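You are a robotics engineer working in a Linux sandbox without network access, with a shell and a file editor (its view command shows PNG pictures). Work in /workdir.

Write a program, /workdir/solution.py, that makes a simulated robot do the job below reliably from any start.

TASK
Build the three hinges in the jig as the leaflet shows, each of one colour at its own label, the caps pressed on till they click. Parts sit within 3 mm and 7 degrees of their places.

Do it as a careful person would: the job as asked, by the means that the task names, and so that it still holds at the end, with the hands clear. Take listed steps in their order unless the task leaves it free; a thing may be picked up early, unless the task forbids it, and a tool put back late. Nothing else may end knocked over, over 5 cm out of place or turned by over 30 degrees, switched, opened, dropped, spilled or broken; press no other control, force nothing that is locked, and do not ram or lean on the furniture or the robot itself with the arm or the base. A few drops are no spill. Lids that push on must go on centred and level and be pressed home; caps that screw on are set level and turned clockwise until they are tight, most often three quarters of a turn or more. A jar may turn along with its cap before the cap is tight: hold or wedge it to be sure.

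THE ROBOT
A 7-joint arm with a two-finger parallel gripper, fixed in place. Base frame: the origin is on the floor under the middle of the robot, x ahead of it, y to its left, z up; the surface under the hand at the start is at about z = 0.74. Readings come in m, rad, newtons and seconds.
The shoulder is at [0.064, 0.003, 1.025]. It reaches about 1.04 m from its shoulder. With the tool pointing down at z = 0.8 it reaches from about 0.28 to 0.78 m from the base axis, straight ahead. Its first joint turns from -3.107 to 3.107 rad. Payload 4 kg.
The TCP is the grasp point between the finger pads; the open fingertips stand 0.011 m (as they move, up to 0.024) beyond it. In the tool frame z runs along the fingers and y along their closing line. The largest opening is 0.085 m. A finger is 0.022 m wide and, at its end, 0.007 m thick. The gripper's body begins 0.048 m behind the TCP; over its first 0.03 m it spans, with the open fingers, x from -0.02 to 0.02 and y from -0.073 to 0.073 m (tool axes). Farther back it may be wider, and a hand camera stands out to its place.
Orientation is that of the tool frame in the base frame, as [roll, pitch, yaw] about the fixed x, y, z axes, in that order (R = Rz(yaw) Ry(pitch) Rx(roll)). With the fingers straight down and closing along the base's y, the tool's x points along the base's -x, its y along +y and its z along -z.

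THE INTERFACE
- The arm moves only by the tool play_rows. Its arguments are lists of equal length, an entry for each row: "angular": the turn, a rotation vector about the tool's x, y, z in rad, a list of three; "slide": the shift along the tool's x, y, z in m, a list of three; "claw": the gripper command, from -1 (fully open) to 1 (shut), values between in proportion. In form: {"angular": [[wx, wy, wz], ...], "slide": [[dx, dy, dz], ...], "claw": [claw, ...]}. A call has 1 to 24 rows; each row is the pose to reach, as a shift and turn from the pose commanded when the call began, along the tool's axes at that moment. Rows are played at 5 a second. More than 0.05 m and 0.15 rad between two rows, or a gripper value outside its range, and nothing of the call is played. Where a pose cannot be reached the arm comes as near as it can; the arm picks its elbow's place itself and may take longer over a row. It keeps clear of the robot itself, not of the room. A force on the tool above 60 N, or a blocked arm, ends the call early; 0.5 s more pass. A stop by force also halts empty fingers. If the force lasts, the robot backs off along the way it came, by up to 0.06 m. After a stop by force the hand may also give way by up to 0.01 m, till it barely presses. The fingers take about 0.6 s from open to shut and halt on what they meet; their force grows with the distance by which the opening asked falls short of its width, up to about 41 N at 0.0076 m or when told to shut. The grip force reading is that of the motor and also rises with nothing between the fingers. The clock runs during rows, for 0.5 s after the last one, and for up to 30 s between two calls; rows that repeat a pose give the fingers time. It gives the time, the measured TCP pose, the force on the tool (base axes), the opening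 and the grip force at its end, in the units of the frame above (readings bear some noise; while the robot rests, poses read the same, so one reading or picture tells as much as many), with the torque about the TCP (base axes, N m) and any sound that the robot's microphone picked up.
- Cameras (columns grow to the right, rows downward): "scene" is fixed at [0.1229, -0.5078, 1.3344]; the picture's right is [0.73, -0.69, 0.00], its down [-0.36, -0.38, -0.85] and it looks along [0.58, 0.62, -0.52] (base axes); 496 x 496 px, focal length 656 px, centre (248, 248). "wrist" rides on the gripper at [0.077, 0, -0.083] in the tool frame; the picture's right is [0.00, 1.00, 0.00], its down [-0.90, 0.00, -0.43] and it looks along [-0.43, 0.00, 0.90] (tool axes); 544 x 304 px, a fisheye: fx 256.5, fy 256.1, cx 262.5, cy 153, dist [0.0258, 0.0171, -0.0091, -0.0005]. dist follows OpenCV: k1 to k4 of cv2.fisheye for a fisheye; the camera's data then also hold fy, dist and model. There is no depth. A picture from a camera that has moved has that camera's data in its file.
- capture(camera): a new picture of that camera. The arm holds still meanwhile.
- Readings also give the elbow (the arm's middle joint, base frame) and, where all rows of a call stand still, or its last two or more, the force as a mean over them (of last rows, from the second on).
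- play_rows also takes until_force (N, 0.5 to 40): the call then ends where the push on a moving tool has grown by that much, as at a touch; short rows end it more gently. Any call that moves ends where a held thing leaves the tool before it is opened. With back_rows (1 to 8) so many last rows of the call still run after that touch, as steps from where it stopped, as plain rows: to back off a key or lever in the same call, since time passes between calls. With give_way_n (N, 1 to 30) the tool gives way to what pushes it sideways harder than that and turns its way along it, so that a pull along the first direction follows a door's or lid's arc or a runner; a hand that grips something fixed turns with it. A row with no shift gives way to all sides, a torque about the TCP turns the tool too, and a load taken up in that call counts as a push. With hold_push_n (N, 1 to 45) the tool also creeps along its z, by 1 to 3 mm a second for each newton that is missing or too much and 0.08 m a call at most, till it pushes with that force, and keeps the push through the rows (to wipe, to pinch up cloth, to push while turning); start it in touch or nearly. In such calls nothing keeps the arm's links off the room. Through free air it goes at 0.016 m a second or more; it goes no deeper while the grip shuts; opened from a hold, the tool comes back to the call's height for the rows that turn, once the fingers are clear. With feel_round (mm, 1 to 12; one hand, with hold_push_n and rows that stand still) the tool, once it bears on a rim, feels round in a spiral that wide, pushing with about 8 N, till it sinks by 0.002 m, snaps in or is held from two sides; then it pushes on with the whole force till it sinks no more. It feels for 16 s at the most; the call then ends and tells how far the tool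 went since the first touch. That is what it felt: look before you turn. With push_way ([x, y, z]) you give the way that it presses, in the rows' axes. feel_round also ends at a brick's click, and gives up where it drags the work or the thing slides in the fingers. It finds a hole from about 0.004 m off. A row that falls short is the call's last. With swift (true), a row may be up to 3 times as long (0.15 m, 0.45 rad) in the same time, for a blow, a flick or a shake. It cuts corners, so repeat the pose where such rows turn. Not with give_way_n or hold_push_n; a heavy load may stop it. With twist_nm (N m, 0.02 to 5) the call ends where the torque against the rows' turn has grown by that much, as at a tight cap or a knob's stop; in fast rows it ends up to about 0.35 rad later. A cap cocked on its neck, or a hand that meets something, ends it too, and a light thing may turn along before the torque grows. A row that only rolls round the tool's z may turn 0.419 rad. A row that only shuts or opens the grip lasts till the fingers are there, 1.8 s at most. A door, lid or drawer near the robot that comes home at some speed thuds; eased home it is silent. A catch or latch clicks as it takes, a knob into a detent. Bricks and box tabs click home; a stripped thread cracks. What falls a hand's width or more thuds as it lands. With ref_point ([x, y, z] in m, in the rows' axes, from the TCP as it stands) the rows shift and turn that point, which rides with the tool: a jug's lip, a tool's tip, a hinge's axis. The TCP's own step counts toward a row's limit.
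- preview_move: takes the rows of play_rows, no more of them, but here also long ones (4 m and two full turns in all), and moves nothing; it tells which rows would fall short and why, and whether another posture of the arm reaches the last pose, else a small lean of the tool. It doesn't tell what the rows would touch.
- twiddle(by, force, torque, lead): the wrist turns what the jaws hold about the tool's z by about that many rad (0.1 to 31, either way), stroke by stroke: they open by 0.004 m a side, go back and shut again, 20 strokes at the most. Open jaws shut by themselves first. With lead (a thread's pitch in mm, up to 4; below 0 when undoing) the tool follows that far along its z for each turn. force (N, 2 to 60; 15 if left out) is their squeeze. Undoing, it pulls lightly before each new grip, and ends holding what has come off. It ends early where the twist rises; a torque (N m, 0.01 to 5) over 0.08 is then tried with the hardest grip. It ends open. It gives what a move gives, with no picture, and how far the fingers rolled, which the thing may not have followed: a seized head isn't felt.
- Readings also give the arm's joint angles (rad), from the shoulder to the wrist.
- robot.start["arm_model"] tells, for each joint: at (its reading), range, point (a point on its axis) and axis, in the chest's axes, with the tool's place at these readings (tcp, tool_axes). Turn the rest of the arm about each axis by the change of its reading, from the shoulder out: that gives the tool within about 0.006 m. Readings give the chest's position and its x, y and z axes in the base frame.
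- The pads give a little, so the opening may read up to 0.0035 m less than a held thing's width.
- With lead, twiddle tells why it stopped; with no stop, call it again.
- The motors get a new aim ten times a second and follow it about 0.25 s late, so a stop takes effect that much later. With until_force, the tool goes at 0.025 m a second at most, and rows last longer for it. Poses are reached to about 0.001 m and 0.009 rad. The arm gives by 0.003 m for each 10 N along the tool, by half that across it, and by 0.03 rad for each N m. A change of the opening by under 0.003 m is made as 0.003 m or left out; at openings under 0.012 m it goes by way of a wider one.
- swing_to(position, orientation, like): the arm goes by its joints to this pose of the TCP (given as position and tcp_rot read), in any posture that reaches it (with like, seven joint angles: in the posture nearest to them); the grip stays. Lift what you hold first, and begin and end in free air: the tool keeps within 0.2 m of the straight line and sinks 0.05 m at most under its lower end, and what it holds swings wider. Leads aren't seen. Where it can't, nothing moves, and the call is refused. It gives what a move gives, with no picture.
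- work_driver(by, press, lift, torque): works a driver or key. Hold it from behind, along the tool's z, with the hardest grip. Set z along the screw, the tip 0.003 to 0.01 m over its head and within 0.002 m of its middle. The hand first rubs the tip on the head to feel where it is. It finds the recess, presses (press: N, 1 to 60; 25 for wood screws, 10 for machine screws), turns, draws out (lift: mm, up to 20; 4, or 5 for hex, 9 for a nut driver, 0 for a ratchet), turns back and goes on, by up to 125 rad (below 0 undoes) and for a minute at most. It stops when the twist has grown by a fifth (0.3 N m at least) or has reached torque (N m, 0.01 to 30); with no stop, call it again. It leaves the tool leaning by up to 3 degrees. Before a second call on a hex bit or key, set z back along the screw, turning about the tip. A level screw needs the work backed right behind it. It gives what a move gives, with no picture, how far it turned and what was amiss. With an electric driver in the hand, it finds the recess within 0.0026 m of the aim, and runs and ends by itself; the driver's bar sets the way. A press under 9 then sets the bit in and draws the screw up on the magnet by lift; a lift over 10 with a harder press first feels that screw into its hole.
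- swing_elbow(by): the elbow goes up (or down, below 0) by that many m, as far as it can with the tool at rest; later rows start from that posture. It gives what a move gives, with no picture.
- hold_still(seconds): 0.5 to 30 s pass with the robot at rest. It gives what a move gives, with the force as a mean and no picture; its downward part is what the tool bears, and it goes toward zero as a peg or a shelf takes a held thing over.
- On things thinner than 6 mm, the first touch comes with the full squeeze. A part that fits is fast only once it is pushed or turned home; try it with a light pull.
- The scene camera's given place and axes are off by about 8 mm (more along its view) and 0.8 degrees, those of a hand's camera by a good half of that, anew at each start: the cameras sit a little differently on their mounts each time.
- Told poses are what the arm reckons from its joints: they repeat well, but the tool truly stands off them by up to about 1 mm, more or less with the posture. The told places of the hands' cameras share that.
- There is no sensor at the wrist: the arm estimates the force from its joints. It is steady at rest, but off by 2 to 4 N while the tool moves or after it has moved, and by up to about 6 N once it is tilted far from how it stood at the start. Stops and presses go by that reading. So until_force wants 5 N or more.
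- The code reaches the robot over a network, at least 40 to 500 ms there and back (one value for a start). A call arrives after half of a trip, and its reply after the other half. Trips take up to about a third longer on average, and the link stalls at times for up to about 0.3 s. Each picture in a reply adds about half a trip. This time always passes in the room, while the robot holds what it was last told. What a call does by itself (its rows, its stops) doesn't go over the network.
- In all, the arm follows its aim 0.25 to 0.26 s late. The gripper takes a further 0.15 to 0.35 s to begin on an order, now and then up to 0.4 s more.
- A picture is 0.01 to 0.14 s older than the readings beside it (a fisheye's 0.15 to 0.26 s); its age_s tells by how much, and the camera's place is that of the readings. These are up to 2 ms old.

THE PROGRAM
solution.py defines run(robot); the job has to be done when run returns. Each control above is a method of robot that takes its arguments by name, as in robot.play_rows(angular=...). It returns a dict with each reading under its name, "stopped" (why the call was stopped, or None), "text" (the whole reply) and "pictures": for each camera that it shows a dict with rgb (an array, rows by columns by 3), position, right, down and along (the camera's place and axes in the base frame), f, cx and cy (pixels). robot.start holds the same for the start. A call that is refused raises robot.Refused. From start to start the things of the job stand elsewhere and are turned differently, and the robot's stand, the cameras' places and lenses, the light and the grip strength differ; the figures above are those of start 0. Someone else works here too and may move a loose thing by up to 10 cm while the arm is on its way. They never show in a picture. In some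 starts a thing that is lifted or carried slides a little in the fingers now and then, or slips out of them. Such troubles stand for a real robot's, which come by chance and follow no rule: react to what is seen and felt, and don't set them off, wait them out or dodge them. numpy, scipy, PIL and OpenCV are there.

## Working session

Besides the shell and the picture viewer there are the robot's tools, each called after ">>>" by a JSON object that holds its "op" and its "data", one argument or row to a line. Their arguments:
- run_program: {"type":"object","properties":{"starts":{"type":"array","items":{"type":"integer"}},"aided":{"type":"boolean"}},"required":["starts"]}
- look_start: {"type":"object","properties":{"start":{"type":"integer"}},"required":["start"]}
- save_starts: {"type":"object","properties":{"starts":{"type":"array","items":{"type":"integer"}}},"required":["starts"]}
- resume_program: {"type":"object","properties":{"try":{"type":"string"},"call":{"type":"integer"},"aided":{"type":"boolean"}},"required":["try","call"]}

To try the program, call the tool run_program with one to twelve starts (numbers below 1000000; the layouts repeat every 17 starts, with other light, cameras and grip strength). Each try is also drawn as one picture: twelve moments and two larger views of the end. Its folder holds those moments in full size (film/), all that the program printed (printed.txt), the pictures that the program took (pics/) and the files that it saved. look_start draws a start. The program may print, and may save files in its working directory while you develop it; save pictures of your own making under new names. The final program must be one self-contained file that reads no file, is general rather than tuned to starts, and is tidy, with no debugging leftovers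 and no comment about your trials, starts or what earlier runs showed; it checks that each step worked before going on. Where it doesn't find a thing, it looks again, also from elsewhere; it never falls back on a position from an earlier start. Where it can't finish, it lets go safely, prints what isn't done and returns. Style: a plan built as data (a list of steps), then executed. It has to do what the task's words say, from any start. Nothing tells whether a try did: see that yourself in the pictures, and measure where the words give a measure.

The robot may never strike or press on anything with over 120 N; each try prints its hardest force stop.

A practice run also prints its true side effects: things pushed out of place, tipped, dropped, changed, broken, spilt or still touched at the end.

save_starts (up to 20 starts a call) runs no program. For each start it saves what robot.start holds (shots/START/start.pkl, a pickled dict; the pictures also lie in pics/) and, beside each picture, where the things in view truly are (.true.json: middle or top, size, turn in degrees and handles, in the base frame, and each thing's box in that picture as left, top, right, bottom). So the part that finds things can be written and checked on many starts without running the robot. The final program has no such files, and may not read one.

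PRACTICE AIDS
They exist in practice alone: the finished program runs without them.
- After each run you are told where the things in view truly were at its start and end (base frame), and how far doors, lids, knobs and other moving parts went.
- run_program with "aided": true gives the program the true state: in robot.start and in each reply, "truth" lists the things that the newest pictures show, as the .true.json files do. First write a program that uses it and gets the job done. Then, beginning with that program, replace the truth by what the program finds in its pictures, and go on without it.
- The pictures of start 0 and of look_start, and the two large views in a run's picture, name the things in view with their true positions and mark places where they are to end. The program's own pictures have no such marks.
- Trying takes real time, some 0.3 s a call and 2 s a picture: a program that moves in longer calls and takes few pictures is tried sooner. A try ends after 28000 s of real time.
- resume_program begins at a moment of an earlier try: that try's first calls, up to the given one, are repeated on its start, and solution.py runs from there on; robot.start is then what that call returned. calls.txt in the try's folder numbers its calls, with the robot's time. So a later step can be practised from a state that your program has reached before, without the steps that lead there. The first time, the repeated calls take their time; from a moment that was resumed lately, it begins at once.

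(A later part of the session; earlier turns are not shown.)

View /workdir/tmp/a.png

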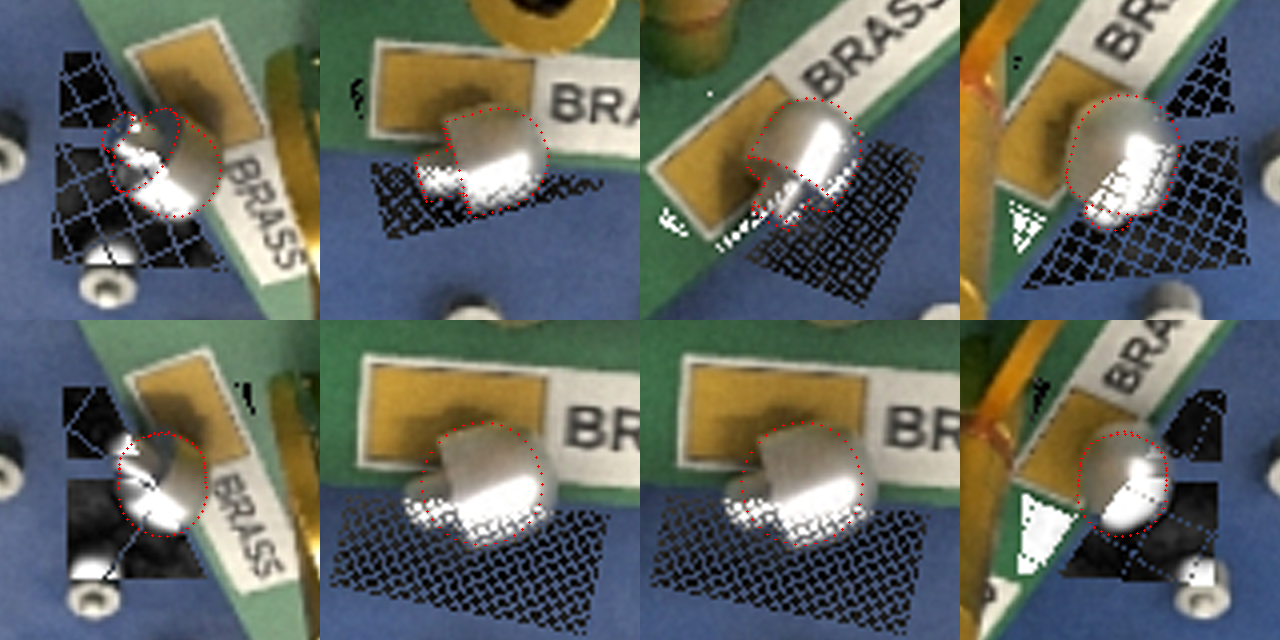

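```bash
cd /workdir; ls; wc -l src/*.py; ls runs | tail -20; cat dev/build.sh
```

```text
dev
pics
runs
shots
solution.py
src
start0
tmp
  310 src/a_geometry.py
  167 src/c_arm.py
  401 src/d_vision.py
  383 src/e_bench.py
  218 src/f_planner.py
  376 src/g_job.py
 1855 total
014_start34
014_start38
014_start39
014_start40
014_start41
014_start47
014_start48
014_start50
015_start52
015_start53
015_start54
015_start55
015_start64
015_start67
017_start25
017_start27
017_start28
017_start29
017_start32
017_start54
#!/bin/bash
cd /workdir; cat src/*.py > dev/main.py; cat dev/main.py "$@" > solution.py
```

```bash
cd /workdir; cat src/a_geometry.py src/b_*.py src/c_arm.py
```

```text
"""Builds three hinges in their jig, in the order of the leaflet.

The parts are found by fitting edge models to pictures of the wrist camera.
Lengths are in millimetres and angles in radians; a pose is a 4 x 4 matrix, in
the base frame unless it is said otherwise.
"""
import contextlib
import copy
import functools
import itertools
import math
from collections import namedtuple

import cv2
import numpy as np
from numpy.linalg import inv, norm
from scipy import ndimage
from scipy.spatial import KDTree
from scipy.spatial.transform import Rotation

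PI = math.pi
UP = np.array([0.0, 0.0, 1.0])


class Trouble(Exception):
    """An action did not work; the step may be tried again."""


# ---------------------------------------------------------------- poses

def pose(rotation=np.eye(3), place=(0, 0, 0)):
    matrix = np.eye(4)
    matrix[:3, :3] = rotation
    matrix[:3, 3] = place
    return matrix


def shift(x=0.0, y=0.0, z=0.0):
    return pose(place=(x, y, z))


def turn(axis, angle):
    i, j = {'x': (1, 2), 'y': (2, 0), 'z': (0, 1)}[axis]
    matrix = np.eye(4)
    matrix[i, i] = matrix[j, j] = math.cos(angle)
    matrix[j, i], matrix[i, j] = math.sin(angle), -math.sin(angle)
    return matrix


def twist(step):
    """The pose of a shift and a rotation vector."""
    return pose(Rotation.from_rotvec(step[3:]).as_matrix(), step[:3])


def untwist(matrix):
    return np.r_[matrix[:3, 3], Rotation.from_matrix(matrix[:3, :3]).as_rotvec()]


def moved(matrix, points):
    return np.asarray(points, float) @ matrix[:3, :3].T + matrix[:3, 3]


def unit(vectors):
    return vectors / (norm(vectors, axis=-1, keepdims=True) + 1e-12)


def angle_between(a, b):
    return math.acos(np.clip(unit(a) @ unit(b), -1, 1))


def bearing(vector):
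    return math.atan2(vector[1], vector[0])


def facing(way):
    """A turn that takes the z axis along the way."""
    return turn('z', bearing(way)) @ turn('y', angle_between(way, UP))


def yaws(where, count):
    return [where @ turn('z', yaw) for yaw in np.linspace(0, 2 * PI, count, endpoint=False)]


def spread(low, high, spacing):
    return np.linspace(low, high, max(2, math.ceil((high - low) / spacing) + 1))


def lattice(xs, ys, zs):
    return np.stack(np.meshgrid(xs, ys, zs, indexing='ij'), -1).reshape(-1, 3).astype(float)


# ---------------------------------------------------------------- shapes
# An edge is an array with a row (point, direction) for each sample of it.

def line(start, end, spacing=1.5):
    start, end = np.array(start, float), np.array(end, float)
    count = max(1, round(norm(end - start) / spacing))
    points = start + np.outer((np.arange(count) + 0.5) / count, end - start)
    return np.c_[points, np.tile(unit(end - start), (count, 1))]


def ring(radius, frame=np.eye(4), spacing=1.5):
    angles = np.linspace(0, 2 * PI, round(2 * PI * radius / spacing), endpoint=False)
    cos, sin, zero = np.cos(angles), np.sin(angles), 0 * angles
    return moved_edge(frame, np.c_[radius * cos, radius * sin, zero, -sin, cos, zero])


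def outline(xs, ys, z, spacing):
    corners = [(xs[i], ys[j], z) for i, j in ((0, 0), (1, 0), (1, 1), (0, 1))]
    return np.vstack([line(corners[i - 1], corners[i], spacing) for i in range(4)])


def moved_edge(frame, edge):
    return np.c_[moved(frame, edge[:, :3]), edge[:, 3:] @ frame[:3, :3].T]


def slab_span(starts, ways, low, high):
    """Where rays enter and leave the space between two parallel planes."""
    ways = np.where(abs(ways) < 1e-9, 1e-9, ways)
    a, b = (low - starts) / ways, (high - starts) / ways
    return np.minimum(a, b), np.maximum(a, b)


def round_span(starts, ways, radius):
    """Where rays enter and leave a circle or a ball about the origin."""
    a, b = (ways ** 2).sum(1) + 1e-12, (starts * ways).sum(1)
    root = np.sqrt(np.maximum(b * b - a * ((starts ** 2).sum(1) - radius ** 2), 0))
    return (-b - root) / a, (-b + root) / a


class Box:
    def __init__(self, xs, ys, zs):
        self.low, self.high = np.sort(np.array([xs, ys, zs], float)).T

    def distance(self, points):
        excess = np.maximum(self.low - points, points - self.high)
        return norm(np.maximum(excess, 0), axis=1) + np.minimum(excess.max(1), 0)

    def span(self, starts, ways, swell):
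        enter, leave = slab_span(starts, ways, self.low - swell, self.high + swell)
        return enter.max(1), leave.min(1)

    def corners(self):
        return lattice(*zip(self.low, self.high))

    def edges(self, eye, spacing):
        pairs = itertools.combinations(self.corners(), 2)
        return np.vstack([line(a, b, spacing) for a, b in pairs if (a != b).sum() == 1])

    def skin(self, spacing):
        points = lattice(*[spread(a, b, spacing) for a, b in zip(self.low, self.high)])
        return points[self.distance(points) > -0.01]


class Rod:
    """A cylinder along the z axis of its frame."""

    def __init__(self, radius, low, high, frame=np.eye(4)):
        self.radius, self.low, self.high = radius, low, high
        self.frame, self.inverse = frame, inv(frame)

    def distance(self, points):
        x, y, z = moved(self.inverse, points).T
        return np.maximum(np.hypot(x, y) - self.radius, np.maximum(self.low - z, z - self.high))

    def span(self, starts, ways, swell):
        starts, ways = moved(self.inverse, starts), ways @ self.frame[:3, :3]
        side = round_span(starts[:, :2], ways[:, :2], self.radius + swell)
        ends = slab_span(starts[:, 2], ways[:, 2], self.low - swell, self.high + swell)
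        return np.maximum(side[0], ends[0]), np.minimum(side[1], ends[1])

    def edges(self, eye, spacing):
        eye = moved(self.inverse, eye)
        edges = [ring(self.radius, shift(z=z), spacing) for z in (self.low, self.high)]
        if norm(eye[:2]) > self.radius:
            for sign in (-1, 1):
                angle = bearing(eye) + sign * math.acos(self.radius / norm(eye[:2]))
                x, y = self.radius * math.cos(angle), self.radius * math.sin(angle)
                edges.append(line((x, y, self.low), (x, y, self.high), spacing))
        return moved_edge(self.frame, np.vstack(edges))

    def skin(self, spacing):
        rings = [ring(self.radius, shift(z=z), spacing) for z in spread(self.low, self.high, spacing)]
        return moved(self.frame, np.vstack(rings)[:, :3])


class Ball:
    def __init__(self, radius, height):
        self.radius, self.centre = radius, height * UP

    def distance(self, points):
        return norm(points - self.centre, axis=1) - self.radius

    def span(self, starts, ways, swell):
        return round_span(starts - self.centre, ways, self.radius + swell)

    def edges(self, eye, spacing):
        sight = eye - self.centre
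        lift = self.radius ** 2 / norm(sight)
        frame = shift(*self.centre) @ facing(sight) @ shift(z=lift)
        return ring(math.sqrt(self.radius ** 2 - lift ** 2), frame, spacing)

    def skin(self, spacing):
        return self.centre + self.radius * unit(Box(*[(-1, 1)] * 3).skin(spacing / self.radius))


class Shape:
    """Solids, and marks on their faces such as the mouths of holes."""

    def __init__(self, solids, marks=(), spacing=1.5):
        self.solids, self.marks, self.spacing = list(solids), list(marks), spacing
        self.skin = np.vstack([solid.skin(2.5 * spacing) for solid in solids])
        low, high = self.skin.min(0), self.skin.max(0)
        self.bounds, self.middle = Box(*zip(low, high)), (low + high) / 2
        self.radius = norm(high - low) / 2

    def __add__(self, other):
        return Shape(self.solids + other.solids, self.marks + other.marks)

    def distance(self, points):
        return np.min([solid.distance(points) for solid in self.solids], 0)

    def hides(self, points, eye, swell=-0.06):
        """Which of the points the shape hides from the eye."""
        ways = unit(eye - points)
        hidden = np.zeros(len(points), bool)
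        for solid in self.solids:
            enter, leave = solid.span(points, ways, swell)
            hidden |= leave > np.maximum(enter, 0) + 0.2
        return hidden

    def edges(self, eye):
        """The edges that the eye can see."""
        edges = list(self.marks)
        for solid in self.solids:
            edge = solid.edges(eye, self.spacing)
            for other in self.solids:
                if other is not solid:
                    edge = edge[other.distance(edge[:, :3]) > 0.03]
            edges.append(edge)
        edges = np.vstack(edges)
        return edges[~self.hides(edges[:, :3], eye)]


def leaf_marks(half, holes):
    """Screw holes, countersunk on one face, and the seams of plate and knuckle."""
    marks = [line((8.55, y, 0), (8.55, y, LEAF_HEIGHT)) for y in (-half, half)]
    for (x, z), (y, radius) in itertools.product(holes, ((half, 2.2), (-half, 4.0))):
        marks.append(ring(radius, shift(x, y, z) @ turn('x', PI / 2)))
    return marks


def jig_marks():
    """The keyhole pockets and their labels."""
    marks = []
    for pocket in POCKETS:
        keyhole = np.vstack([ring(9.25, shift(z=POCKET_DEPTH), 2.5), outline((0, 46), (-2.65, 2.65), POCKET_DEPTH, 2.5)])
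        in_slot = (keyhole[:, 0] > 0) & (abs(keyhole[:, 1]) < 2.6) & (keyhole[:, 0] < 10)
        keyhole = keyhole[~in_slot & (norm(keyhole[:, :2], axis=1) > 9.2)]
        label = outline(*LABEL, POCKET_DEPTH, 4)
        marks += [moved_edge(pocket, keyhole), moved_edge(pocket, label)]
    return marks


# A part's frame has its origin in the middle of the lower end, z along the
# hinge's axis and x along a leaf's plate.
KNUCKLE, LEAF_HEIGHT, BORE, CAP_BALL = 8.8, 36.0, 4.1, 14.3
TABLE_HEIGHT, BOARD_THICKNESS, JIG_HEIGHT, POCKET_DEPTH = 740.0, 10.0, 22.0, 12.0
POCKETS = [shift(x, 6, JIG_HEIGHT - POCKET_DEPTH) for x in (-105, -5, 95)]
LABEL = (-23.3, 47), (-33, -14.7)
SHAPES = {
    'square leaf': Shape(
        [Rod(KNUCKLE, 0, LEAF_HEIGHT), Box((0, 44.8), (-2.25, 2.25), (0, LEAF_HEIGHT))],
        [ring(BORE, shift(z=LEAF_HEIGHT))] + leaf_marks(2.25, [(20, 18), (34, 9), (34, 27)])),
    'round leaf': Shape(
        [Rod(KNUCKLE, 0, LEAF_HEIGHT), Box((0, 21.7), (-2.1, 2.1), (0, LEAF_HEIGHT)),
         Rod(18, -2.1, 2.1, shift(21.7, 0, 18) @ turn('x', PI / 2))],
        [ring(BORE), ring(BORE, shift(z=LEAF_HEIGHT))] + leaf_marks(2.1, [(29, 18)])),
    'pin': Shape([Rod(3.9, 1, 52), Rod(2.9, 0, 53)]),
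    'washer': Shape([Rod(KNUCKLE, 0, 5)], [ring(4.45), ring(4.45, shift(z=5))]),
    'cap': Shape([Rod(4, 0, 6.7), Rod(8.75, 6.7, CAP_BALL), Ball(8.75, CAP_BALL)]),
    'pin holder': Shape([Rod(8.5, 0, 16)], [ring(4.3, shift(z=16))]),
    'washer holder': Shape([Rod(6, -9, 0), Rod(3.2, 0, 7)]),
    'cap holder': Shape([Rod(8.5, -1, 6.6)], [ring(4.3, shift(z=6.6))]),
    'jig': Shape([Box((-150, 150), (-30, 30), (0, JIG_HEIGHT))], jig_marks(), 3),
    'label': Shape([Box(*LABEL, (POCKET_DEPTH - 1, POCKET_DEPTH))], spacing=5),
    'leaflet': Shape([Box((-201, 201), (0, 4), (0, 295))], spacing=5),
}
LEAVES = ('square leaf', 'round leaf')
SLIM_PIN = Shape([Rod(2.9, 0.3, 52.7)])
IN_HOLDER = {kind: SHAPES[kind] + SHAPES[kind + ' holder'] for kind in ('pin', 'washer', 'cap')}

# The ways in which parts rest: the pose on a floor at z = 0, the height of the
# outline that shows from above, and in how many directions it is looked for.
Rest = namedtuple('Rest', 'kind pose level turns holder')
ON_ITS_SIDE = turn('x', PI / 2)
LYING_CAP = shift(z=9.75) @ turn('x', 0.07) @ ON_ITS_SIDE
RESTS = [
    Rest('square leaf', shift(), 36, 48, False),
    Rest('round leaf', shift(), 36, 48, False),
    Rest('square leaf', shift(z=KNUCKLE) @ turn('y', 0.147) @ ON_ITS_SIDE, 7, 48, False),
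    Rest('round leaf', shift(z=KNUCKLE) @ turn('y', 0.169) @ ON_ITS_SIDE, 7, 48, False),
    Rest('pin', shift(), 16, 1, True),
    Rest('pin', shift(z=3.9) @ ON_ITS_SIDE, 4, 48, False),
    Rest('washer', shift(z=9), 14, 1, True),
    Rest('washer', shift(), 5, 1, False),
    Rest('cap', shift(z=1), 15, 1, True),
    Rest('cap', LYING_CAP, 8, 24, False),
    Rest('cap holder', shift(z=1), 8, 1, False),
]


# ---------------------------------------------------------------- the arm

WIDEST = 85.0
TOUCH = 9.0     # newtons at which a guarded move ends
HOVER = 55.0    # how high above a grasp the hand stops to look
CAMERA = shift(77, 0, -83.3) @ turn('z', PI / 2) @ turn('x', -0.4446)
HAND_BODY = [
    Box((-20, 20), (-73, 73), (-78, -48)),      # knuckles of the fingers
    Box((-38, 38), (-42, 42), (-140, -78)),     # motor
    Box((38, 96), (-18, 18), (-120, -78)),      # camera
    Box((-60, -38), (-25, 25), (-140, -90)),    # socket
    Box((38, 82), (-46, 46), (-175, -135)),     # vision module
    Box((-46, 46), (-46, 46), (-355, -140)),    # wrist
]
LOWEST_JOINTS = np.array([-2.9, -0.6, -1, 0.36, -2.2, 0, -2.8])
HIGHEST_JOINTS = np.array([2.9, 2.0, 1, 2.4, 2.2, 1.95, 2.8])
LEAST_BEND = 0.2    # a wrist that is any straighter in the plane of the arm may flip over


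def joint_room(angles):
    bend = angles[5] * math.cos(angles[4])
    return np.r_[np.minimum(angles - LOWEST_JOINTS, HIGHEST_JOINTS - angles), bend - LEAST_BEND]


def fingertip(opening):
    """How far the fingertips stand beyond the TCP."""
    return math.sqrt(57.5 ** 2 - (opening / 2 - 5.7) ** 2) - 33


def fingers(opening):
    """The two pads and then the links behind them, in the tool's frame."""
    tip, inner = fingertip(opening), opening / 2
    sections = ((11, 7.5, tip - 37.5, tip), (13.5, 17, tip - 40, tip - 21), (19.5, 31, -48, tip - 37))
    return [Box((-half, half), (side * inner, side * min(inner + thickness, 73)), (back, front))
            for half, thickness, back, front in sections for side in (-1, 1)]


def pointing(heading, pitch):
    """Fingers down, the camera towards the heading, then pitched that way too."""
    return turn('z', heading) @ turn('y', -pitch) @ turn('x', PI)


class Arm:
    """Moves the tool, and knows what it reaches with the elbow up."""

    def __init__(self, robot):
        self.robot, self.claw, self.clicks = robot, -1.0, 0
        model = robot.start['arm_model']
        chest = pose(np.array(robot.start['chest axes']).T, 1e3 * np.array(robot.start['chest position']))
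        joints = moved(chest, 1e3 * np.array(model['point'] + [model['tcp']]))
        self.shoulder = np.r_[joints[0, :2], joints[1, 2]]
        self.links = [norm(joints[i + 2] - joints[i]) for i in (1, 3, 5)]
        self.note(robot.start, np.eye(4))

    def note(self, reply, aim):
        """Keeps the readings, and the commanded pose as far as they bear it out."""
        self.reply = reply
        self.clicks += 'snap' in reply.get('text', '')
        self.at = pose(Rotation.from_euler('xyz', reply['tcp_rot']).as_matrix(), 1e3 * np.array(reply['position']))
        self.opening = 1e3 * reply['gripper_width']
        self.force = np.array(reply.get('mean force', reply['force']), float)
        error = untwist(inv(aim) @ self.at)
        self.aim = pose((aim if norm(error[3:]) < 0.016 else self.at)[:3, :3],
                        (aim if norm(error[:3]) < 1.8 else self.at)[:3, 3])

    def joints(self, tool, slack=0.0):
        """The joint angles for a pose of the tool, or None if it is out of reach."""
        upper, fore, hand = self.links
        wrist = tool[:3, 3] - hand * tool[:3, 2] - self.shoulder
        cosine = (wrist @ wrist - upper ** 2 - fore ** 2) / (2 * upper * fore)
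        elbow = math.acos(min(max(cosine, -1), 1))
        lean = angle_between(wrist, UP) - math.atan2(fore * math.sin(elbow), upper + fore * math.cos(elbow))
        rest = (turn('z', bearing(wrist)) @ turn('y', lean + elbow)).T @ tool
        angles = np.array([bearing(wrist), lean, 0, elbow, -bearing(rest[:3, 2]),
                           angle_between(rest[:3, 2], UP), math.atan2(rest[2, 1], rest[2, 0])])
        return angles if joint_room(angles).min() > -slack else None

    def tool_at(self, q):
        upper, fore, hand = [shift(z=length) for length in self.links]
        return (shift(*self.shoulder) @ turn('z', q[0]) @ turn('y', q[1]) @ upper @ turn('z', -q[2])
                @ turn('y', q[3]) @ fore @ turn('z', -q[4]) @ turn('y', q[5]) @ hand @ turn('z', PI - q[6]))

    def strain(self, tool):
        """A cost that grows as the joints near their limits."""
        angles = self.joints(tool)
        if angles is None:
            return math.inf
        return (np.maximum(1 - joint_room(angles) / 0.35, 0) ** 2).sum() + 0.15 * angles[4] ** 2 + 0.02 * angles[6] ** 2

    def play(self, poses, **options):
        """Plays the poses as rows, and tells whether the tool went all the way."""
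        for first in range(0, len(poses), 24):
            batch = poses[first:first + 24]
            steps = np.array([untwist(inv(self.aim) @ row) for row in batch])
            reply = self.robot.play_rows(slide=(steps[:, :3] / 1e3).tolist(), angular=steps[:, 3:].tolist(),
                                         claw=[self.claw] * len(batch), **options)
            self.note(reply, batch[-1])
            if self.reply['stopped'] or 'out of reach' in self.reply['text']:
                return False
        return True

    def follow(self, path, stride, **options):
        """Plays rows along a path, which is a function from 0..1 to poses."""
        marks = np.linspace(0, 1, 41)
        poses = [path(t) for t in marks]
        steps = np.array([untwist(inv(a) @ b) for a, b in zip(poses, poses[1:])])
        sizes = np.maximum(norm(steps[:, :3], axis=1) / stride, norm(steps[:, 3:], axis=1) / 0.115)
        rows = np.r_[0, np.cumsum(sizes + 1e-9)]
        stops = np.interp(np.linspace(0, rows[-1], math.ceil(rows[-1]) + 1)[1:], rows, marks)
        return self.play([path(t) for t in stops] + [poses[-1]], **options)

    def slide(self, goal, stride=20.0, **options):
        """Goes to the goal in a straight line."""
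        start = self.aim
        way = untwist(inv(start) @ goal)
        return self.follow(lambda t: start @ twist(t * way), stride, **options)

    def steer(self, goal, tip, heights):
        """Comes down over the goal by stages, and keeps the tip, a point of the tool, in line by the readings."""
        if not self.slide(shift(z=heights[0]) @ goal @ inv(self.at) @ self.aim, 10):
            return False
        for height in heights[1:]:
            error = moved(goal, tip) + height * UP - moved(self.at, tip)
            if not self.slide(shift(*error) @ self.aim, 3, until_force=TOUCH):
                return False
        return True

    def rise(self, height):
        return self.slide(shift(z=height) @ self.aim, 10)

    def rest(self):
        return self.play([self.aim] * 2)

    def press_till_click(self):
        """Pushes down harder and harder, holding the hand in line as the arm bends, and eases off again."""
        start, unloaded, clicks, sent = self.at, self.force[2], self.clicks, np.eye(4)
        while self.clicks == clicks and self.force[2] - unloaded < 45 and norm(sent[:3, 3]) < 70:
            error = untwist(inv(self.at) @ shift(z=self.at[2, 3] - start[2, 3]) @ start)
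            step = twist(0.6 * error - np.r_[2.5 * self.at[2, :3], 0, 0, 0])
            if not self.play([self.aim @ step] * 2):
                return
            sent = sent @ step
        self.slide(self.aim @ inv(sent), 5)

    def swing(self, goal):
        """Goes to the goal by the joints, which also brings the elbow up."""
        reply = self.robot.swing_to(position=(goal[:3, 3] / 1e3).tolist(), like=self.joints(goal, 1).tolist(),
                                    orientation=Rotation.from_matrix(goal[:3, :3]).as_euler('xyz').tolist())
        self.note(reply, goal)

    def unwind(self, home):
        """Brings a wrist that has flipped over back, in the free air at home."""
        if self.reply['joint angles'][5] < 0 or abs(self.reply['joint angles'][4]) > 2:
            self.rise(HOVER)
            self.slide(pose(self.aim[:3, :3], home[:3, 3]))
            self.swing(home)

    def lift_elbow(self):
        """The arm lets its elbow wander, which costs it reach."""
        if abs(self.reply['joint angles'][2]) > 0.5:
            self.note(self.robot.swing_elbow(by=0.4), self.aim)

    def grip(self, opening):
        self.claw = float(np.clip(1 - 2 * opening / WIDEST, -1, 1))
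        self.play([self.aim] * 5)cat: 'src/b_*.py': No such file or directory
```

```bash
cd /workdir; cat src/d_vision.py
```

```text
# ---------------------------------------------------------------- pictures

FAINT = 4.0     # grey levels per pixel of an edge that is only just told from grain


def sample(image, pixels, mode=cv2.INTER_LINEAR):
    """The image's values at an array of (column, row) places."""
    places = pixels.astype(np.float32).reshape(len(pixels), -1, 2)
    return cv2.remap(image, places, None, mode).reshape(*pixels.shape[:-1], -1)


def edge_field(image):
    """The direction across the edges, doubled, with a length near 1 on clear ones."""
    across, down = (cv2.Sobel(image, cv2.CV_32F, *order, scale=1 / 8) for order in ((1, 0), (0, 1)))
    aa, dd, ad = (across ** 2).sum(2), (down ** 2).sum(2), (across * down).sum(2)
    around = 0.5 * (aa + dd + cv2.GaussianBlur(aa + dd, (0, 0), 1.5))
    return np.dstack([aa - dd, 2 * ad]) / (around + FAINT ** 2)[..., None]


def doubled(normals):
    x, y = normals.T
    return np.c_[x * x - y * y, 2 * x * y]


class Thing:
    """Something on the bench. A part in its holder is seen together with it."""

    def __init__(self, kind, where, holder=False, shape=None, host=None):
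        self.kind, self.pose, self.holder, self.own_shape = kind, where, holder, shape or SHAPES[kind]
        self.host, self.paint, self.hinge, self.placed = host, None, None, False

    @property
    def shape(self):
        return IN_HOLDER[self.kind] if self.holder else self.own_shape

    @property
    def looks(self):
        """The shape as pictures show it. The flanks of a fallen pin mirror the floor."""
        return SLIM_PIN if self.kind == 'pin' and abs(self.pose[2, 2]) < 0.8 else self.shape

    @property
    def middle(self):
        return moved(self.pose, self.shape.middle)

    def bare_holder(self):
        return Thing(self.kind + ' holder', self.pose)

    def points(self):
        return moved(self.pose, self.shape.skin)

    def distance(self, points):
        return self.shape.distance(moved(inv(self.pose), points))

    def hides(self, points, eye, swell=-0.06):
        inverse = inv(self.pose)
        return self.shape.hides(moved(inverse, points), moved(inverse, eye), swell)


class View:
    """A picture, with the places of the camera and the hand that go with it."""

    def __init__(self, picture, mount=np.eye(4), opening=None, doubt=1.0):
        self.picture, self.doubt = picture, doubt
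        self.image = cv2.GaussianBlur(picture['rgb'].astype(np.float32), (0, 0), 0.6)
        self.field = edge_field(self.image)
        self.muted = np.zeros(self.field.shape[:2], np.uint8)
        axes = np.array([picture[name] for name in ('right', 'down', 'along')]).T
        told = pose(Rotation.from_matrix(axes).as_matrix(), 1e3 * np.array(picture['position']))
        self.tool, self.camera = told @ inv(CAMERA), told @ mount
        self.hand = opening is not None and Thing('hand', self.tool, shape=Shape(fingers(opening), spacing=20))

    @property
    def eye(self):
        return self.camera[:3, 3]

    def pixels(self, points):
        lens = self.picture
        x, y, z = ((points - self.eye) @ self.camera[:3, :3]).T
        off_axis = np.hypot(x, y) + 1e-9
        angle = np.minimum(np.arctan2(off_axis, z), 1.3)
        spread_out = angle * np.polyval([*lens['dist'][::-1], 1], angle ** 2) if 'dist' in lens else np.tan(angle)
        scale = spread_out / off_axis
        return np.c_[lens['cx'] + lens['f'] * scale * x, lens['cy'] + lens.get('fy', lens['f']) * scale * y]

    def sees(self, points):
        pixels = self.pixels(points)
        seen = ((pixels > 4) & (pixels < np.array(self.image.shape[1::-1]) - 5)).all(1)
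        if self.hand:
            seen &= unit(points - self.eye) @ self.camera[:3, 2] > 0.6
            seen[seen] = ~self.hand.hides(points[seen], self.eye, self.doubt)
        return seen

    def trace(self, thing, scenery):
        """The thing's visible edges: points, pixels, normals, and pixels across per mm of shift."""
        edges = moved_edge(thing.pose, thing.looks.edges(moved(inv(thing.pose), self.eye)))
        edges = edges[self.sees(edges[:, :3])]
        sight = unit(thing.middle - self.eye)
        for other in scenery:
            aside = norm(np.cross(other.middle - self.eye, sight))
            if other is not thing and aside < other.shape.radius + thing.shape.radius:
                edges = edges[~other.hides(edges[:, :3], self.eye)]
        points = edges[:, :3]
        pixels = self.pixels(points)
        slopes = np.stack([self.pixels(points + 0.1 * axis) - pixels for axis in np.eye(3)], -1) / 0.1
        along = np.einsum('nij,nj->ni', slopes, edges[:, 3:])
        normals = unit(along)[:, ::-1] * (-1, 1)
        clear = norm(along, axis=1) > 0.25 * norm(slopes, axis=(1, 2))
        return points[clear], pixels[clear], normals[clear], np.einsum('ni,nij->nj', normals, slopes)[clear]

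    def nearest_edges(self, pixels, normals, span):
        """How far along each normal the likeliest edge lies, and how clear it is (0..1)."""
        steps = np.arange(-span - 1, span + 1.01, 0.5)
        places = pixels[:, None] + normals[:, None] * steps[:, None]
        sideways = normals[:, None, ::-1] * (-1, 1)
        profile = sum(sample(self.image, places + k * sideways, cv2.INTER_CUBIC) for k in (-0.8, 0, 0.8)) / 3
        slope = norm(profile[:, 2:] - profile[:, :-2], axis=2)
        before, here, after, steps = slope[:, :-2], slope[:, 1:-1], slope[:, 2:], steps[2:-2]
        appeal = ((here > before) & (here >= after)) * np.sqrt(here) * np.exp(-(steps / span) ** 2)
        best = np.arange(len(pixels)), appeal.argmax(1)
        before, here, after, found = before[best], here[best], after[best], appeal[best] > 0
        offsets = steps[best[1]] + found * 0.25 * (before - after) / np.minimum(before - 2 * here + after, -1e-6)
        return offsets, found * here ** 2 / (here ** 2 + (1.5 * FAINT) ** 2)

    def agreement(self, pixels, normals):
        """How well the picture shows edges with these normals at these pixels (-1..1)."""
        return np.clip((sample(self.field, pixels) * doubled(normals)).sum(-1), -1, 1)

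    def cover(self, things):
        """A mask of the pixels that the things take up."""
        mask = np.zeros_like(self.muted)
        for thing in things:
            cv2.fillConvexPoly(mask, cv2.convexHull(self.pixels(thing.points()).round().astype(np.int32)), 1)
        return cv2.dilate(mask, np.ones((5, 5)))

    def mute(self, jig, labels):
        """The jig's own edges and the print on its labels are no evidence of a part."""
        columns, rows = self.trace(jig, [])[1].round().astype(int).T
        self.muted[rows, columns] = 1
        self.muted = cv2.dilate(self.muted, np.ones((5, 5))) | self.cover(labels)

    def unexplained(self, things):
        """The edge field, blanked where the things are."""
        return self.field * (self.cover(things) | self.muted == 0)[..., None]

    def news(self, earlier, things):
        """A view of the edges that neither the things nor an earlier view from the same place account for."""
        points = moved(self.camera, lattice((-150, 0, 150), (-100, 0, 100), [280]))
        warp, _ = cv2.estimateAffine2D(earlier.pixels(points), self.pixels(points), method=cv2.LMEDS)
        before = cv2.warpAffine(norm(earlier.field, axis=2), warp, self.field.shape[1::-1])
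        news = copy.copy(self)
        news.image = np.maximum(norm(self.unexplained(things), axis=2) - cv2.dilate(before, np.ones((3, 3))) - 0.2, 0)
        return news


# ---------------------------------------------------------------- fitting
# How far a fit may go: shifts along, then turns about, the axes of a frame.

RESTING = (6, 6, 0.01, 1e-4, 1e-4, 0.2)
LEVEL = (6, 6, 6, 1e-4, 1e-4, 0.2)
FREE = (6, 6, 6, 0.3, 0.3, 0.3)
MOUNT_PLAY = (5, 5, 5, 0.01, 0.01, 0.01)
Evidence = namedtuple('Evidence', 'share weight')


def levers(points, slopes, frame):
    """Pixels across the edges for each shift and turn of the points in a frame."""
    return np.c_[slopes @ frame[:3, :3], np.cross(points - frame[:3, 3], slopes) @ frame[:3, :3]]


def fit(things, views, scenery, freedom, spans=(3, 2, 1.5, 1.5), frame=None, calibrate=False):
    """Moves the things, and when calibrating the camera on its mount, till the edges match.

    Returns the change of the mount.
    """
    frames = [shift(*thing.middle) if frame is None else frame for thing in things]
    starts, cameras = [thing.pose for thing in things], [view.camera for view in views]
    stiffness = np.r_[np.tile(freedom, len(things)), MOUNT_PLAY if calibrate else [1e-9] * 6] ** -2.0
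    state = np.zeros(len(stiffness))
    for span in spans:
        system, pull = np.diag(stiffness), -stiffness * state
        for (i, thing), view in itertools.product(enumerate(things), views):
            points, pixels, normals, slopes = view.trace(thing, scenery)
            if len(points) < 8:
                continue
            offsets, clearness = view.nearest_edges(pixels, normals, span)
            weights = 3 * clearness / (1 + (offsets / (0.45 * span)) ** 2) ** 2
            weights[points[:, 2] < thing.points()[:, 2].min() + 1] *= 0.2    # shadows blur the foot
            rows = np.c_[levers(points, slopes, frames[i]), -levers(points, slopes, view.camera)]
            index = np.r_[6 * i:6 * i + 6, -6:0]
            system[np.ix_(index, index)] += rows.T @ (rows * weights[:, None])
            pull[index] += rows.T @ (weights * offsets)
        state += np.linalg.solve(system, pull)
        for i, thing in enumerate(things):
            thing.pose = frames[i] @ twist(state[6 * i:6 * i + 6]) @ inv(frames[i]) @ starts[i]
        for view, camera in zip(views, cameras):
            view.camera = camera @ twist(state[-6:])
    return twist(state[-6:])


def align(thing, views, scenery, ranges, frame=None):
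    """Tries a grid of shifts and turns, one range for each of the six, and keeps the best."""
    frame = shift(*thing.middle) if frame is None else frame
    steps = [np.linspace(-size, size, 2 * math.ceil(size / grain) + 1)
             for size, grain in zip(ranges, [0.9] * 3 + [0.045] * 3)]
    trials = np.array(list(itertools.product(*steps)))
    scores = -0.04 * ((trials / np.maximum(ranges, 1e-9)) ** 2).sum(1)
    for view in views:
        points, pixels, normals, slopes = view.trace(thing, scenery)
        if len(points) >= 8:
            across = trials @ levers(points, slopes, frame).T
            scores += view.agreement(pixels + normals * across[..., None], normals).mean(1)
    thing.pose = frame @ twist(trials[scores.argmax()]) @ inv(frame) @ thing.pose


def evidence(thing, views, scenery):
    """The share of the thing's edges that the pictures bear out, and its weight in mm of edge."""
    marks = []
    for view in views:
        _, pixels, normals, _ = view.trace(thing, scenery)
        counted = view.muted[tuple(pixels.round().astype(int).T[::-1])] == 0
        pixels, normals = pixels[counted], normals[counted]
        if len(pixels) >= 8:
            offsets, clearness = view.nearest_edges(pixels, normals, 1.5)
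            marks.append(view.agreement(pixels, normals) * (clearness > 0) * np.exp(-(offsets / 1.1) ** 2))
    if not marks:
        return Evidence(0.0, 0.0)
    share = np.concatenate(marks).mean()
    return Evidence(share, (share - 0.22) * thing.shape.spacing * np.mean([len(m) for m in marks]))


class Blot:
    """What stands out from the floors around a place, mainly by its hue, which shadows and glints leave alone."""

    def __init__(self, view, place, others, slabs):
        self.eye, sight, xs = view.eye, place - view.eye, np.arange(-23, 23.1, 1.0)
        points = moved(shift(*place + 0.2 * sight) @ facing(sight), lattice(xs, xs, [0]))
        points = points[view.sees(points)]
        for other in others:
            if norm(np.cross(other.middle - place, unit(sight))) < other.shape.radius + 35:
                points = points[~other.hides(points, view.eye, 1.5)]
        inner, outer = (sum(slab.hides(points, view.eye, swell) for slab in slabs) for swell in (-1.5, 1.5))
        self.points, floors = points[inner == outer], inner[inner == outer]
        if len(self.points):
            tints = np.log(sample(view.image, view.pixels(self.points)) + 12)
            tints -= 0.85 * tints.mean(1, keepdims=True)
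            for floor in set(floors):
                tints[floors == floor] -= np.median(tints[floors == floor], 0)
            oddness = norm(tints, axis=1)
            self.oddness = np.minimum(oddness, np.percentile(oddness, 92))

    def match(self, thing):
        """The correlation of the blot with the thing's silhouette."""
        inside = thing.hides(self.points, self.eye, -0.5)
        return np.corrcoef(inside, self.oddness)[0, 1] if 50 < inside.sum() < len(inside) - 50 else 0.0


def blot_match(thing, blots):
    return np.mean([blot.match(thing) for blot in blots] or [0.0])


def fit_silhouette(thing, blots, reach=0):
    """Turns and shifts a cap on its floor till it covers the blots best."""
    def stepped(x, y, yaw):
        other, middle = copy.copy(thing), moved(thing.pose, CAP_BALL * UP)
        other.pose = shift(x, y) @ shift(*middle) @ turn('z', yaw) @ shift(*-middle) @ thing.pose
        return other

    all_round = [(0, 0, yaw) for yaw in np.linspace(0, 2 * PI, 18, endpoint=False)]
    rounds = [lattice(np.arange(-reach, reach + 1, 4), np.arange(-reach, reach + 1, 4), [0]), all_round]
    rounds += [np.outer((0, -size, size), axis)
               for size in (2, 1.2, 1, 0.6, 0.4, 0.3, 0.2) for axis in np.diag([1, 1, 0.13])]
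    for steps in rounds:
        thing.pose = max((stepped(*step) for step in steps), key=lambda other: blot_match(other, blots)).pose


def best_views(point, views, count):
    """The nearest views that show the point."""
    return sorted((view for view in views if view.sees(point[None])[0]), key=lambda view: norm(view.eye - point))[:count]


def paint(points, views, scenery=()):
    """The typical red, green and blue of the points."""
    colours = [np.zeros((1, 3))]
    for view in views:
        seen = points[view.sees(points)]
        for thing in scenery:
            seen = seen[~thing.hides(seen, view.eye)]
        if len(seen):
            colours.append(sample(view.image, view.pixels(seen)))
    return np.median(np.vstack(colours), 0) + 1


def colour_gap(a, b):
    """How unlike two colours are; the hue counts for more than the brightness."""
    ratio = np.log(a / b)
    return ratio.mean() ** 2 + (ratio[0] - ratio[2]) ** 2


def upper_side(thing):
    """Points on the thing as it is seen from above, away from its outline."""
    radius = thing.shape.radius
    xs = np.arange(-radius, radius, 1.0)
    starts = thing.middle + lattice(xs, xs, [100])
    local, down = moved(inv(thing.pose), starts), np.tile(-thing.pose[2, :3], (len(starts), 1))
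    spans = [solid.span(local, down, 0) for solid in thing.own_shape.solids]
    depth = np.min([np.where(leave > enter, enter, np.inf) for enter, leave in spans], 0)
    inside = ndimage.binary_erosion(np.isfinite(depth).reshape(len(xs), -1), iterations=2).ravel()
    return starts[inside] - np.outer(depth[inside], UP)


# ---------------------------------------------------------------- searching

class Chart:
    """The pictures redrawn from straight above, over a rectangle of the bench."""

    def __init__(self, views, frame, half_length, half_width, spacing=1.3):
        self.views, self.frame, self.spacing = views, pose(frame[:3, :3], frame[:3, 3] * (1, 1, 0)), spacing
        xs, ys = np.arange(-half_length, half_length, spacing), np.arange(-half_width, half_width, spacing)
        self.places = moved(self.frame, lattice(xs, ys, [0])).reshape(len(xs), len(ys), 3).swapaxes(0, 1)
        self.fields = {}

    def blend(self, height, transform=np.asarray):
        """A mean of the pictures at this height that favours those from above, and where there is one."""
        coarse = cv2.resize(self.places, None, fx=1 / 6, fy=1 / 6, interpolation=cv2.INTER_AREA) + height * UP
        points, total, weights = coarse.reshape(-1, 3), 0, 1e-9
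        for view in self.views:
            weight = view.sees(points) * np.maximum(unit(view.eye - points)[:, 2], 0) ** 12
            if weight.any():
                pixels = view.pixels(self.places.reshape(-1, 3) + height * UP).reshape(*self.places.shape[:2], 2)
                weight = cv2.resize(weight.reshape(coarse.shape[:2]), pixels.shape[1::-1])[..., None]
                total, weights = total + weight * transform(sample(view.image, pixels)), weights + weight
        return (total / weights).astype(np.float32), weights[..., 0] > 1e-7

    def largest(self, mask):
        """The places that make up the largest patch of the mask."""
        labels, _ = ndimage.label(ndimage.binary_closing(ndimage.binary_opening(mask, iterations=2), iterations=2))
        return self.places[(labels > 0) & (labels == np.bincount(labels[labels > 0], minlength=1).argmax())]

    def rectangle(self, mask, height):
        """The pose, length and width of the largest patch of the mask."""
        places = self.largest(mask)
        if not len(places):
            return shift(), 0, 0
        (x, y), (length, width), degrees = cv2.minAreaRect(places[:, :2].astype(np.float32))
        yaw = math.radians(degrees) + (PI / 2 if length < width else 0)
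        return shift(x, y, height) @ turn('z', yaw), max(length, width), min(length, width)

    def matches(self, shape, rest, floor, level, turns):
        """Poses at which the shape's outline, level mm above the floor, shows, the clearest first."""
        height = 4 * round((floor + level) / 4)
        if height not in self.fields:
            self.fields[height] = cv2.GaussianBlur(self.blend(height, edge_field)[0], (0, 0), 0.6)
        middle = moved(rest, shape.middle) * (1, 1, 0)
        rest = shift(*-middle) @ rest
        edges = moved_edge(rest, shape.edges(moved(inv(rest), 280 * UP)))
        edges = edges[(abs(edges[:, 2] - level) < 5.5) & (abs(edges[:, 5]) < 0.6)]
        reach = math.ceil(norm(edges[:, :2], axis=1).max() / self.spacing) + 1
        field = cv2.copyMakeBorder(self.fields[height], *[reach] * 4, cv2.BORDER_CONSTANT)
        best, best_yaws = np.zeros((2, *self.places.shape[:2]))
        for yaw in np.linspace(0, 2 * PI, turns, endpoint=False):
            edge = moved_edge(turn('z', yaw), edges)
            columns, rows = np.round(edge[:, :2] / self.spacing).astype(int).T + reach
            template = np.zeros((2 * reach + 1, 2 * reach + 1, 2), np.float32)
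            np.add.at(template, (rows, columns), -doubled(unit(edge[:, 3:5])) / len(edge))
            score = cv2.matchTemplate(field, template, cv2.TM_CCORR)
            best_yaws[score > best], best = yaw, np.maximum(score, best)
        return [shift(*self.places[peak] + floor * UP) @ pose(self.frame[:3, :3]) @ turn('z', best_yaws[peak]) @ rest
                for peak in peaks(best, 11, 0.35)]


def peaks(scores, size, least):
    """The local maxima of an array, the highest first."""
    found = np.argwhere((scores == ndimage.maximum_filter(scores, size)) & (scores > least))
    return sorted(map(tuple, found), key=lambda peak: -scores[peak])


def attitudes(kind):
    """Turns that cover the ways in which a part can lie, if its two ends are taken as alike."""
    count, spins = (90, 24) if kind in LEAVES else (250, 1)
    ways = [turn('z', 2.4 * k) @ turn('y', math.acos(1 - k / count)) for k in range(count + 1)]
    return [where for way in ways for where in yaws(way, spins)]


def search_around(kind, spots, views, known, count):
    """Tries a part in every attitude with its lowest point level with each of the spots, and keeps the best."""
    fields = [cv2.GaussianBlur(view.unexplained(known), (0, 0), 2.2) for view in views]
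    shape, centre, trials = SHAPES[kind], spots.mean(0), []
    for attitude in attitudes(kind):
        thing = Thing(kind, shift(*centre) @ attitude @ shift(*-shape.middle))
        lift = (centre[2] - thing.points()[:, 2].min()) * UP
        thing.pose, scores = shift(*lift) @ thing.pose, np.zeros(len(spots))
        for view, field in zip(views, fields):
            edges = moved_edge(thing.pose, thing.looks.edges(moved(inv(thing.pose), view.eye)))[::2]
            pixels, offsets = view.pixels(edges[:, :3]), view.pixels(spots + lift) - view.pixels(thing.middle[None])
            along = unit(view.pixels(edges[:, :3] + edges[:, 3:]) - pixels)
            scores -= sample(field, pixels + offsets[:, None]).reshape(len(spots), -1) @ doubled(along).ravel() / len(edges) ** 0.7
        thing.pose = shift(*spots[scores.argmax()] - centre) @ thing.pose
        trials.append((scores.max(), thing))
    return [thing for _, thing in sorted(trials, key=lambda trial: -trial[0])[:count]]
```

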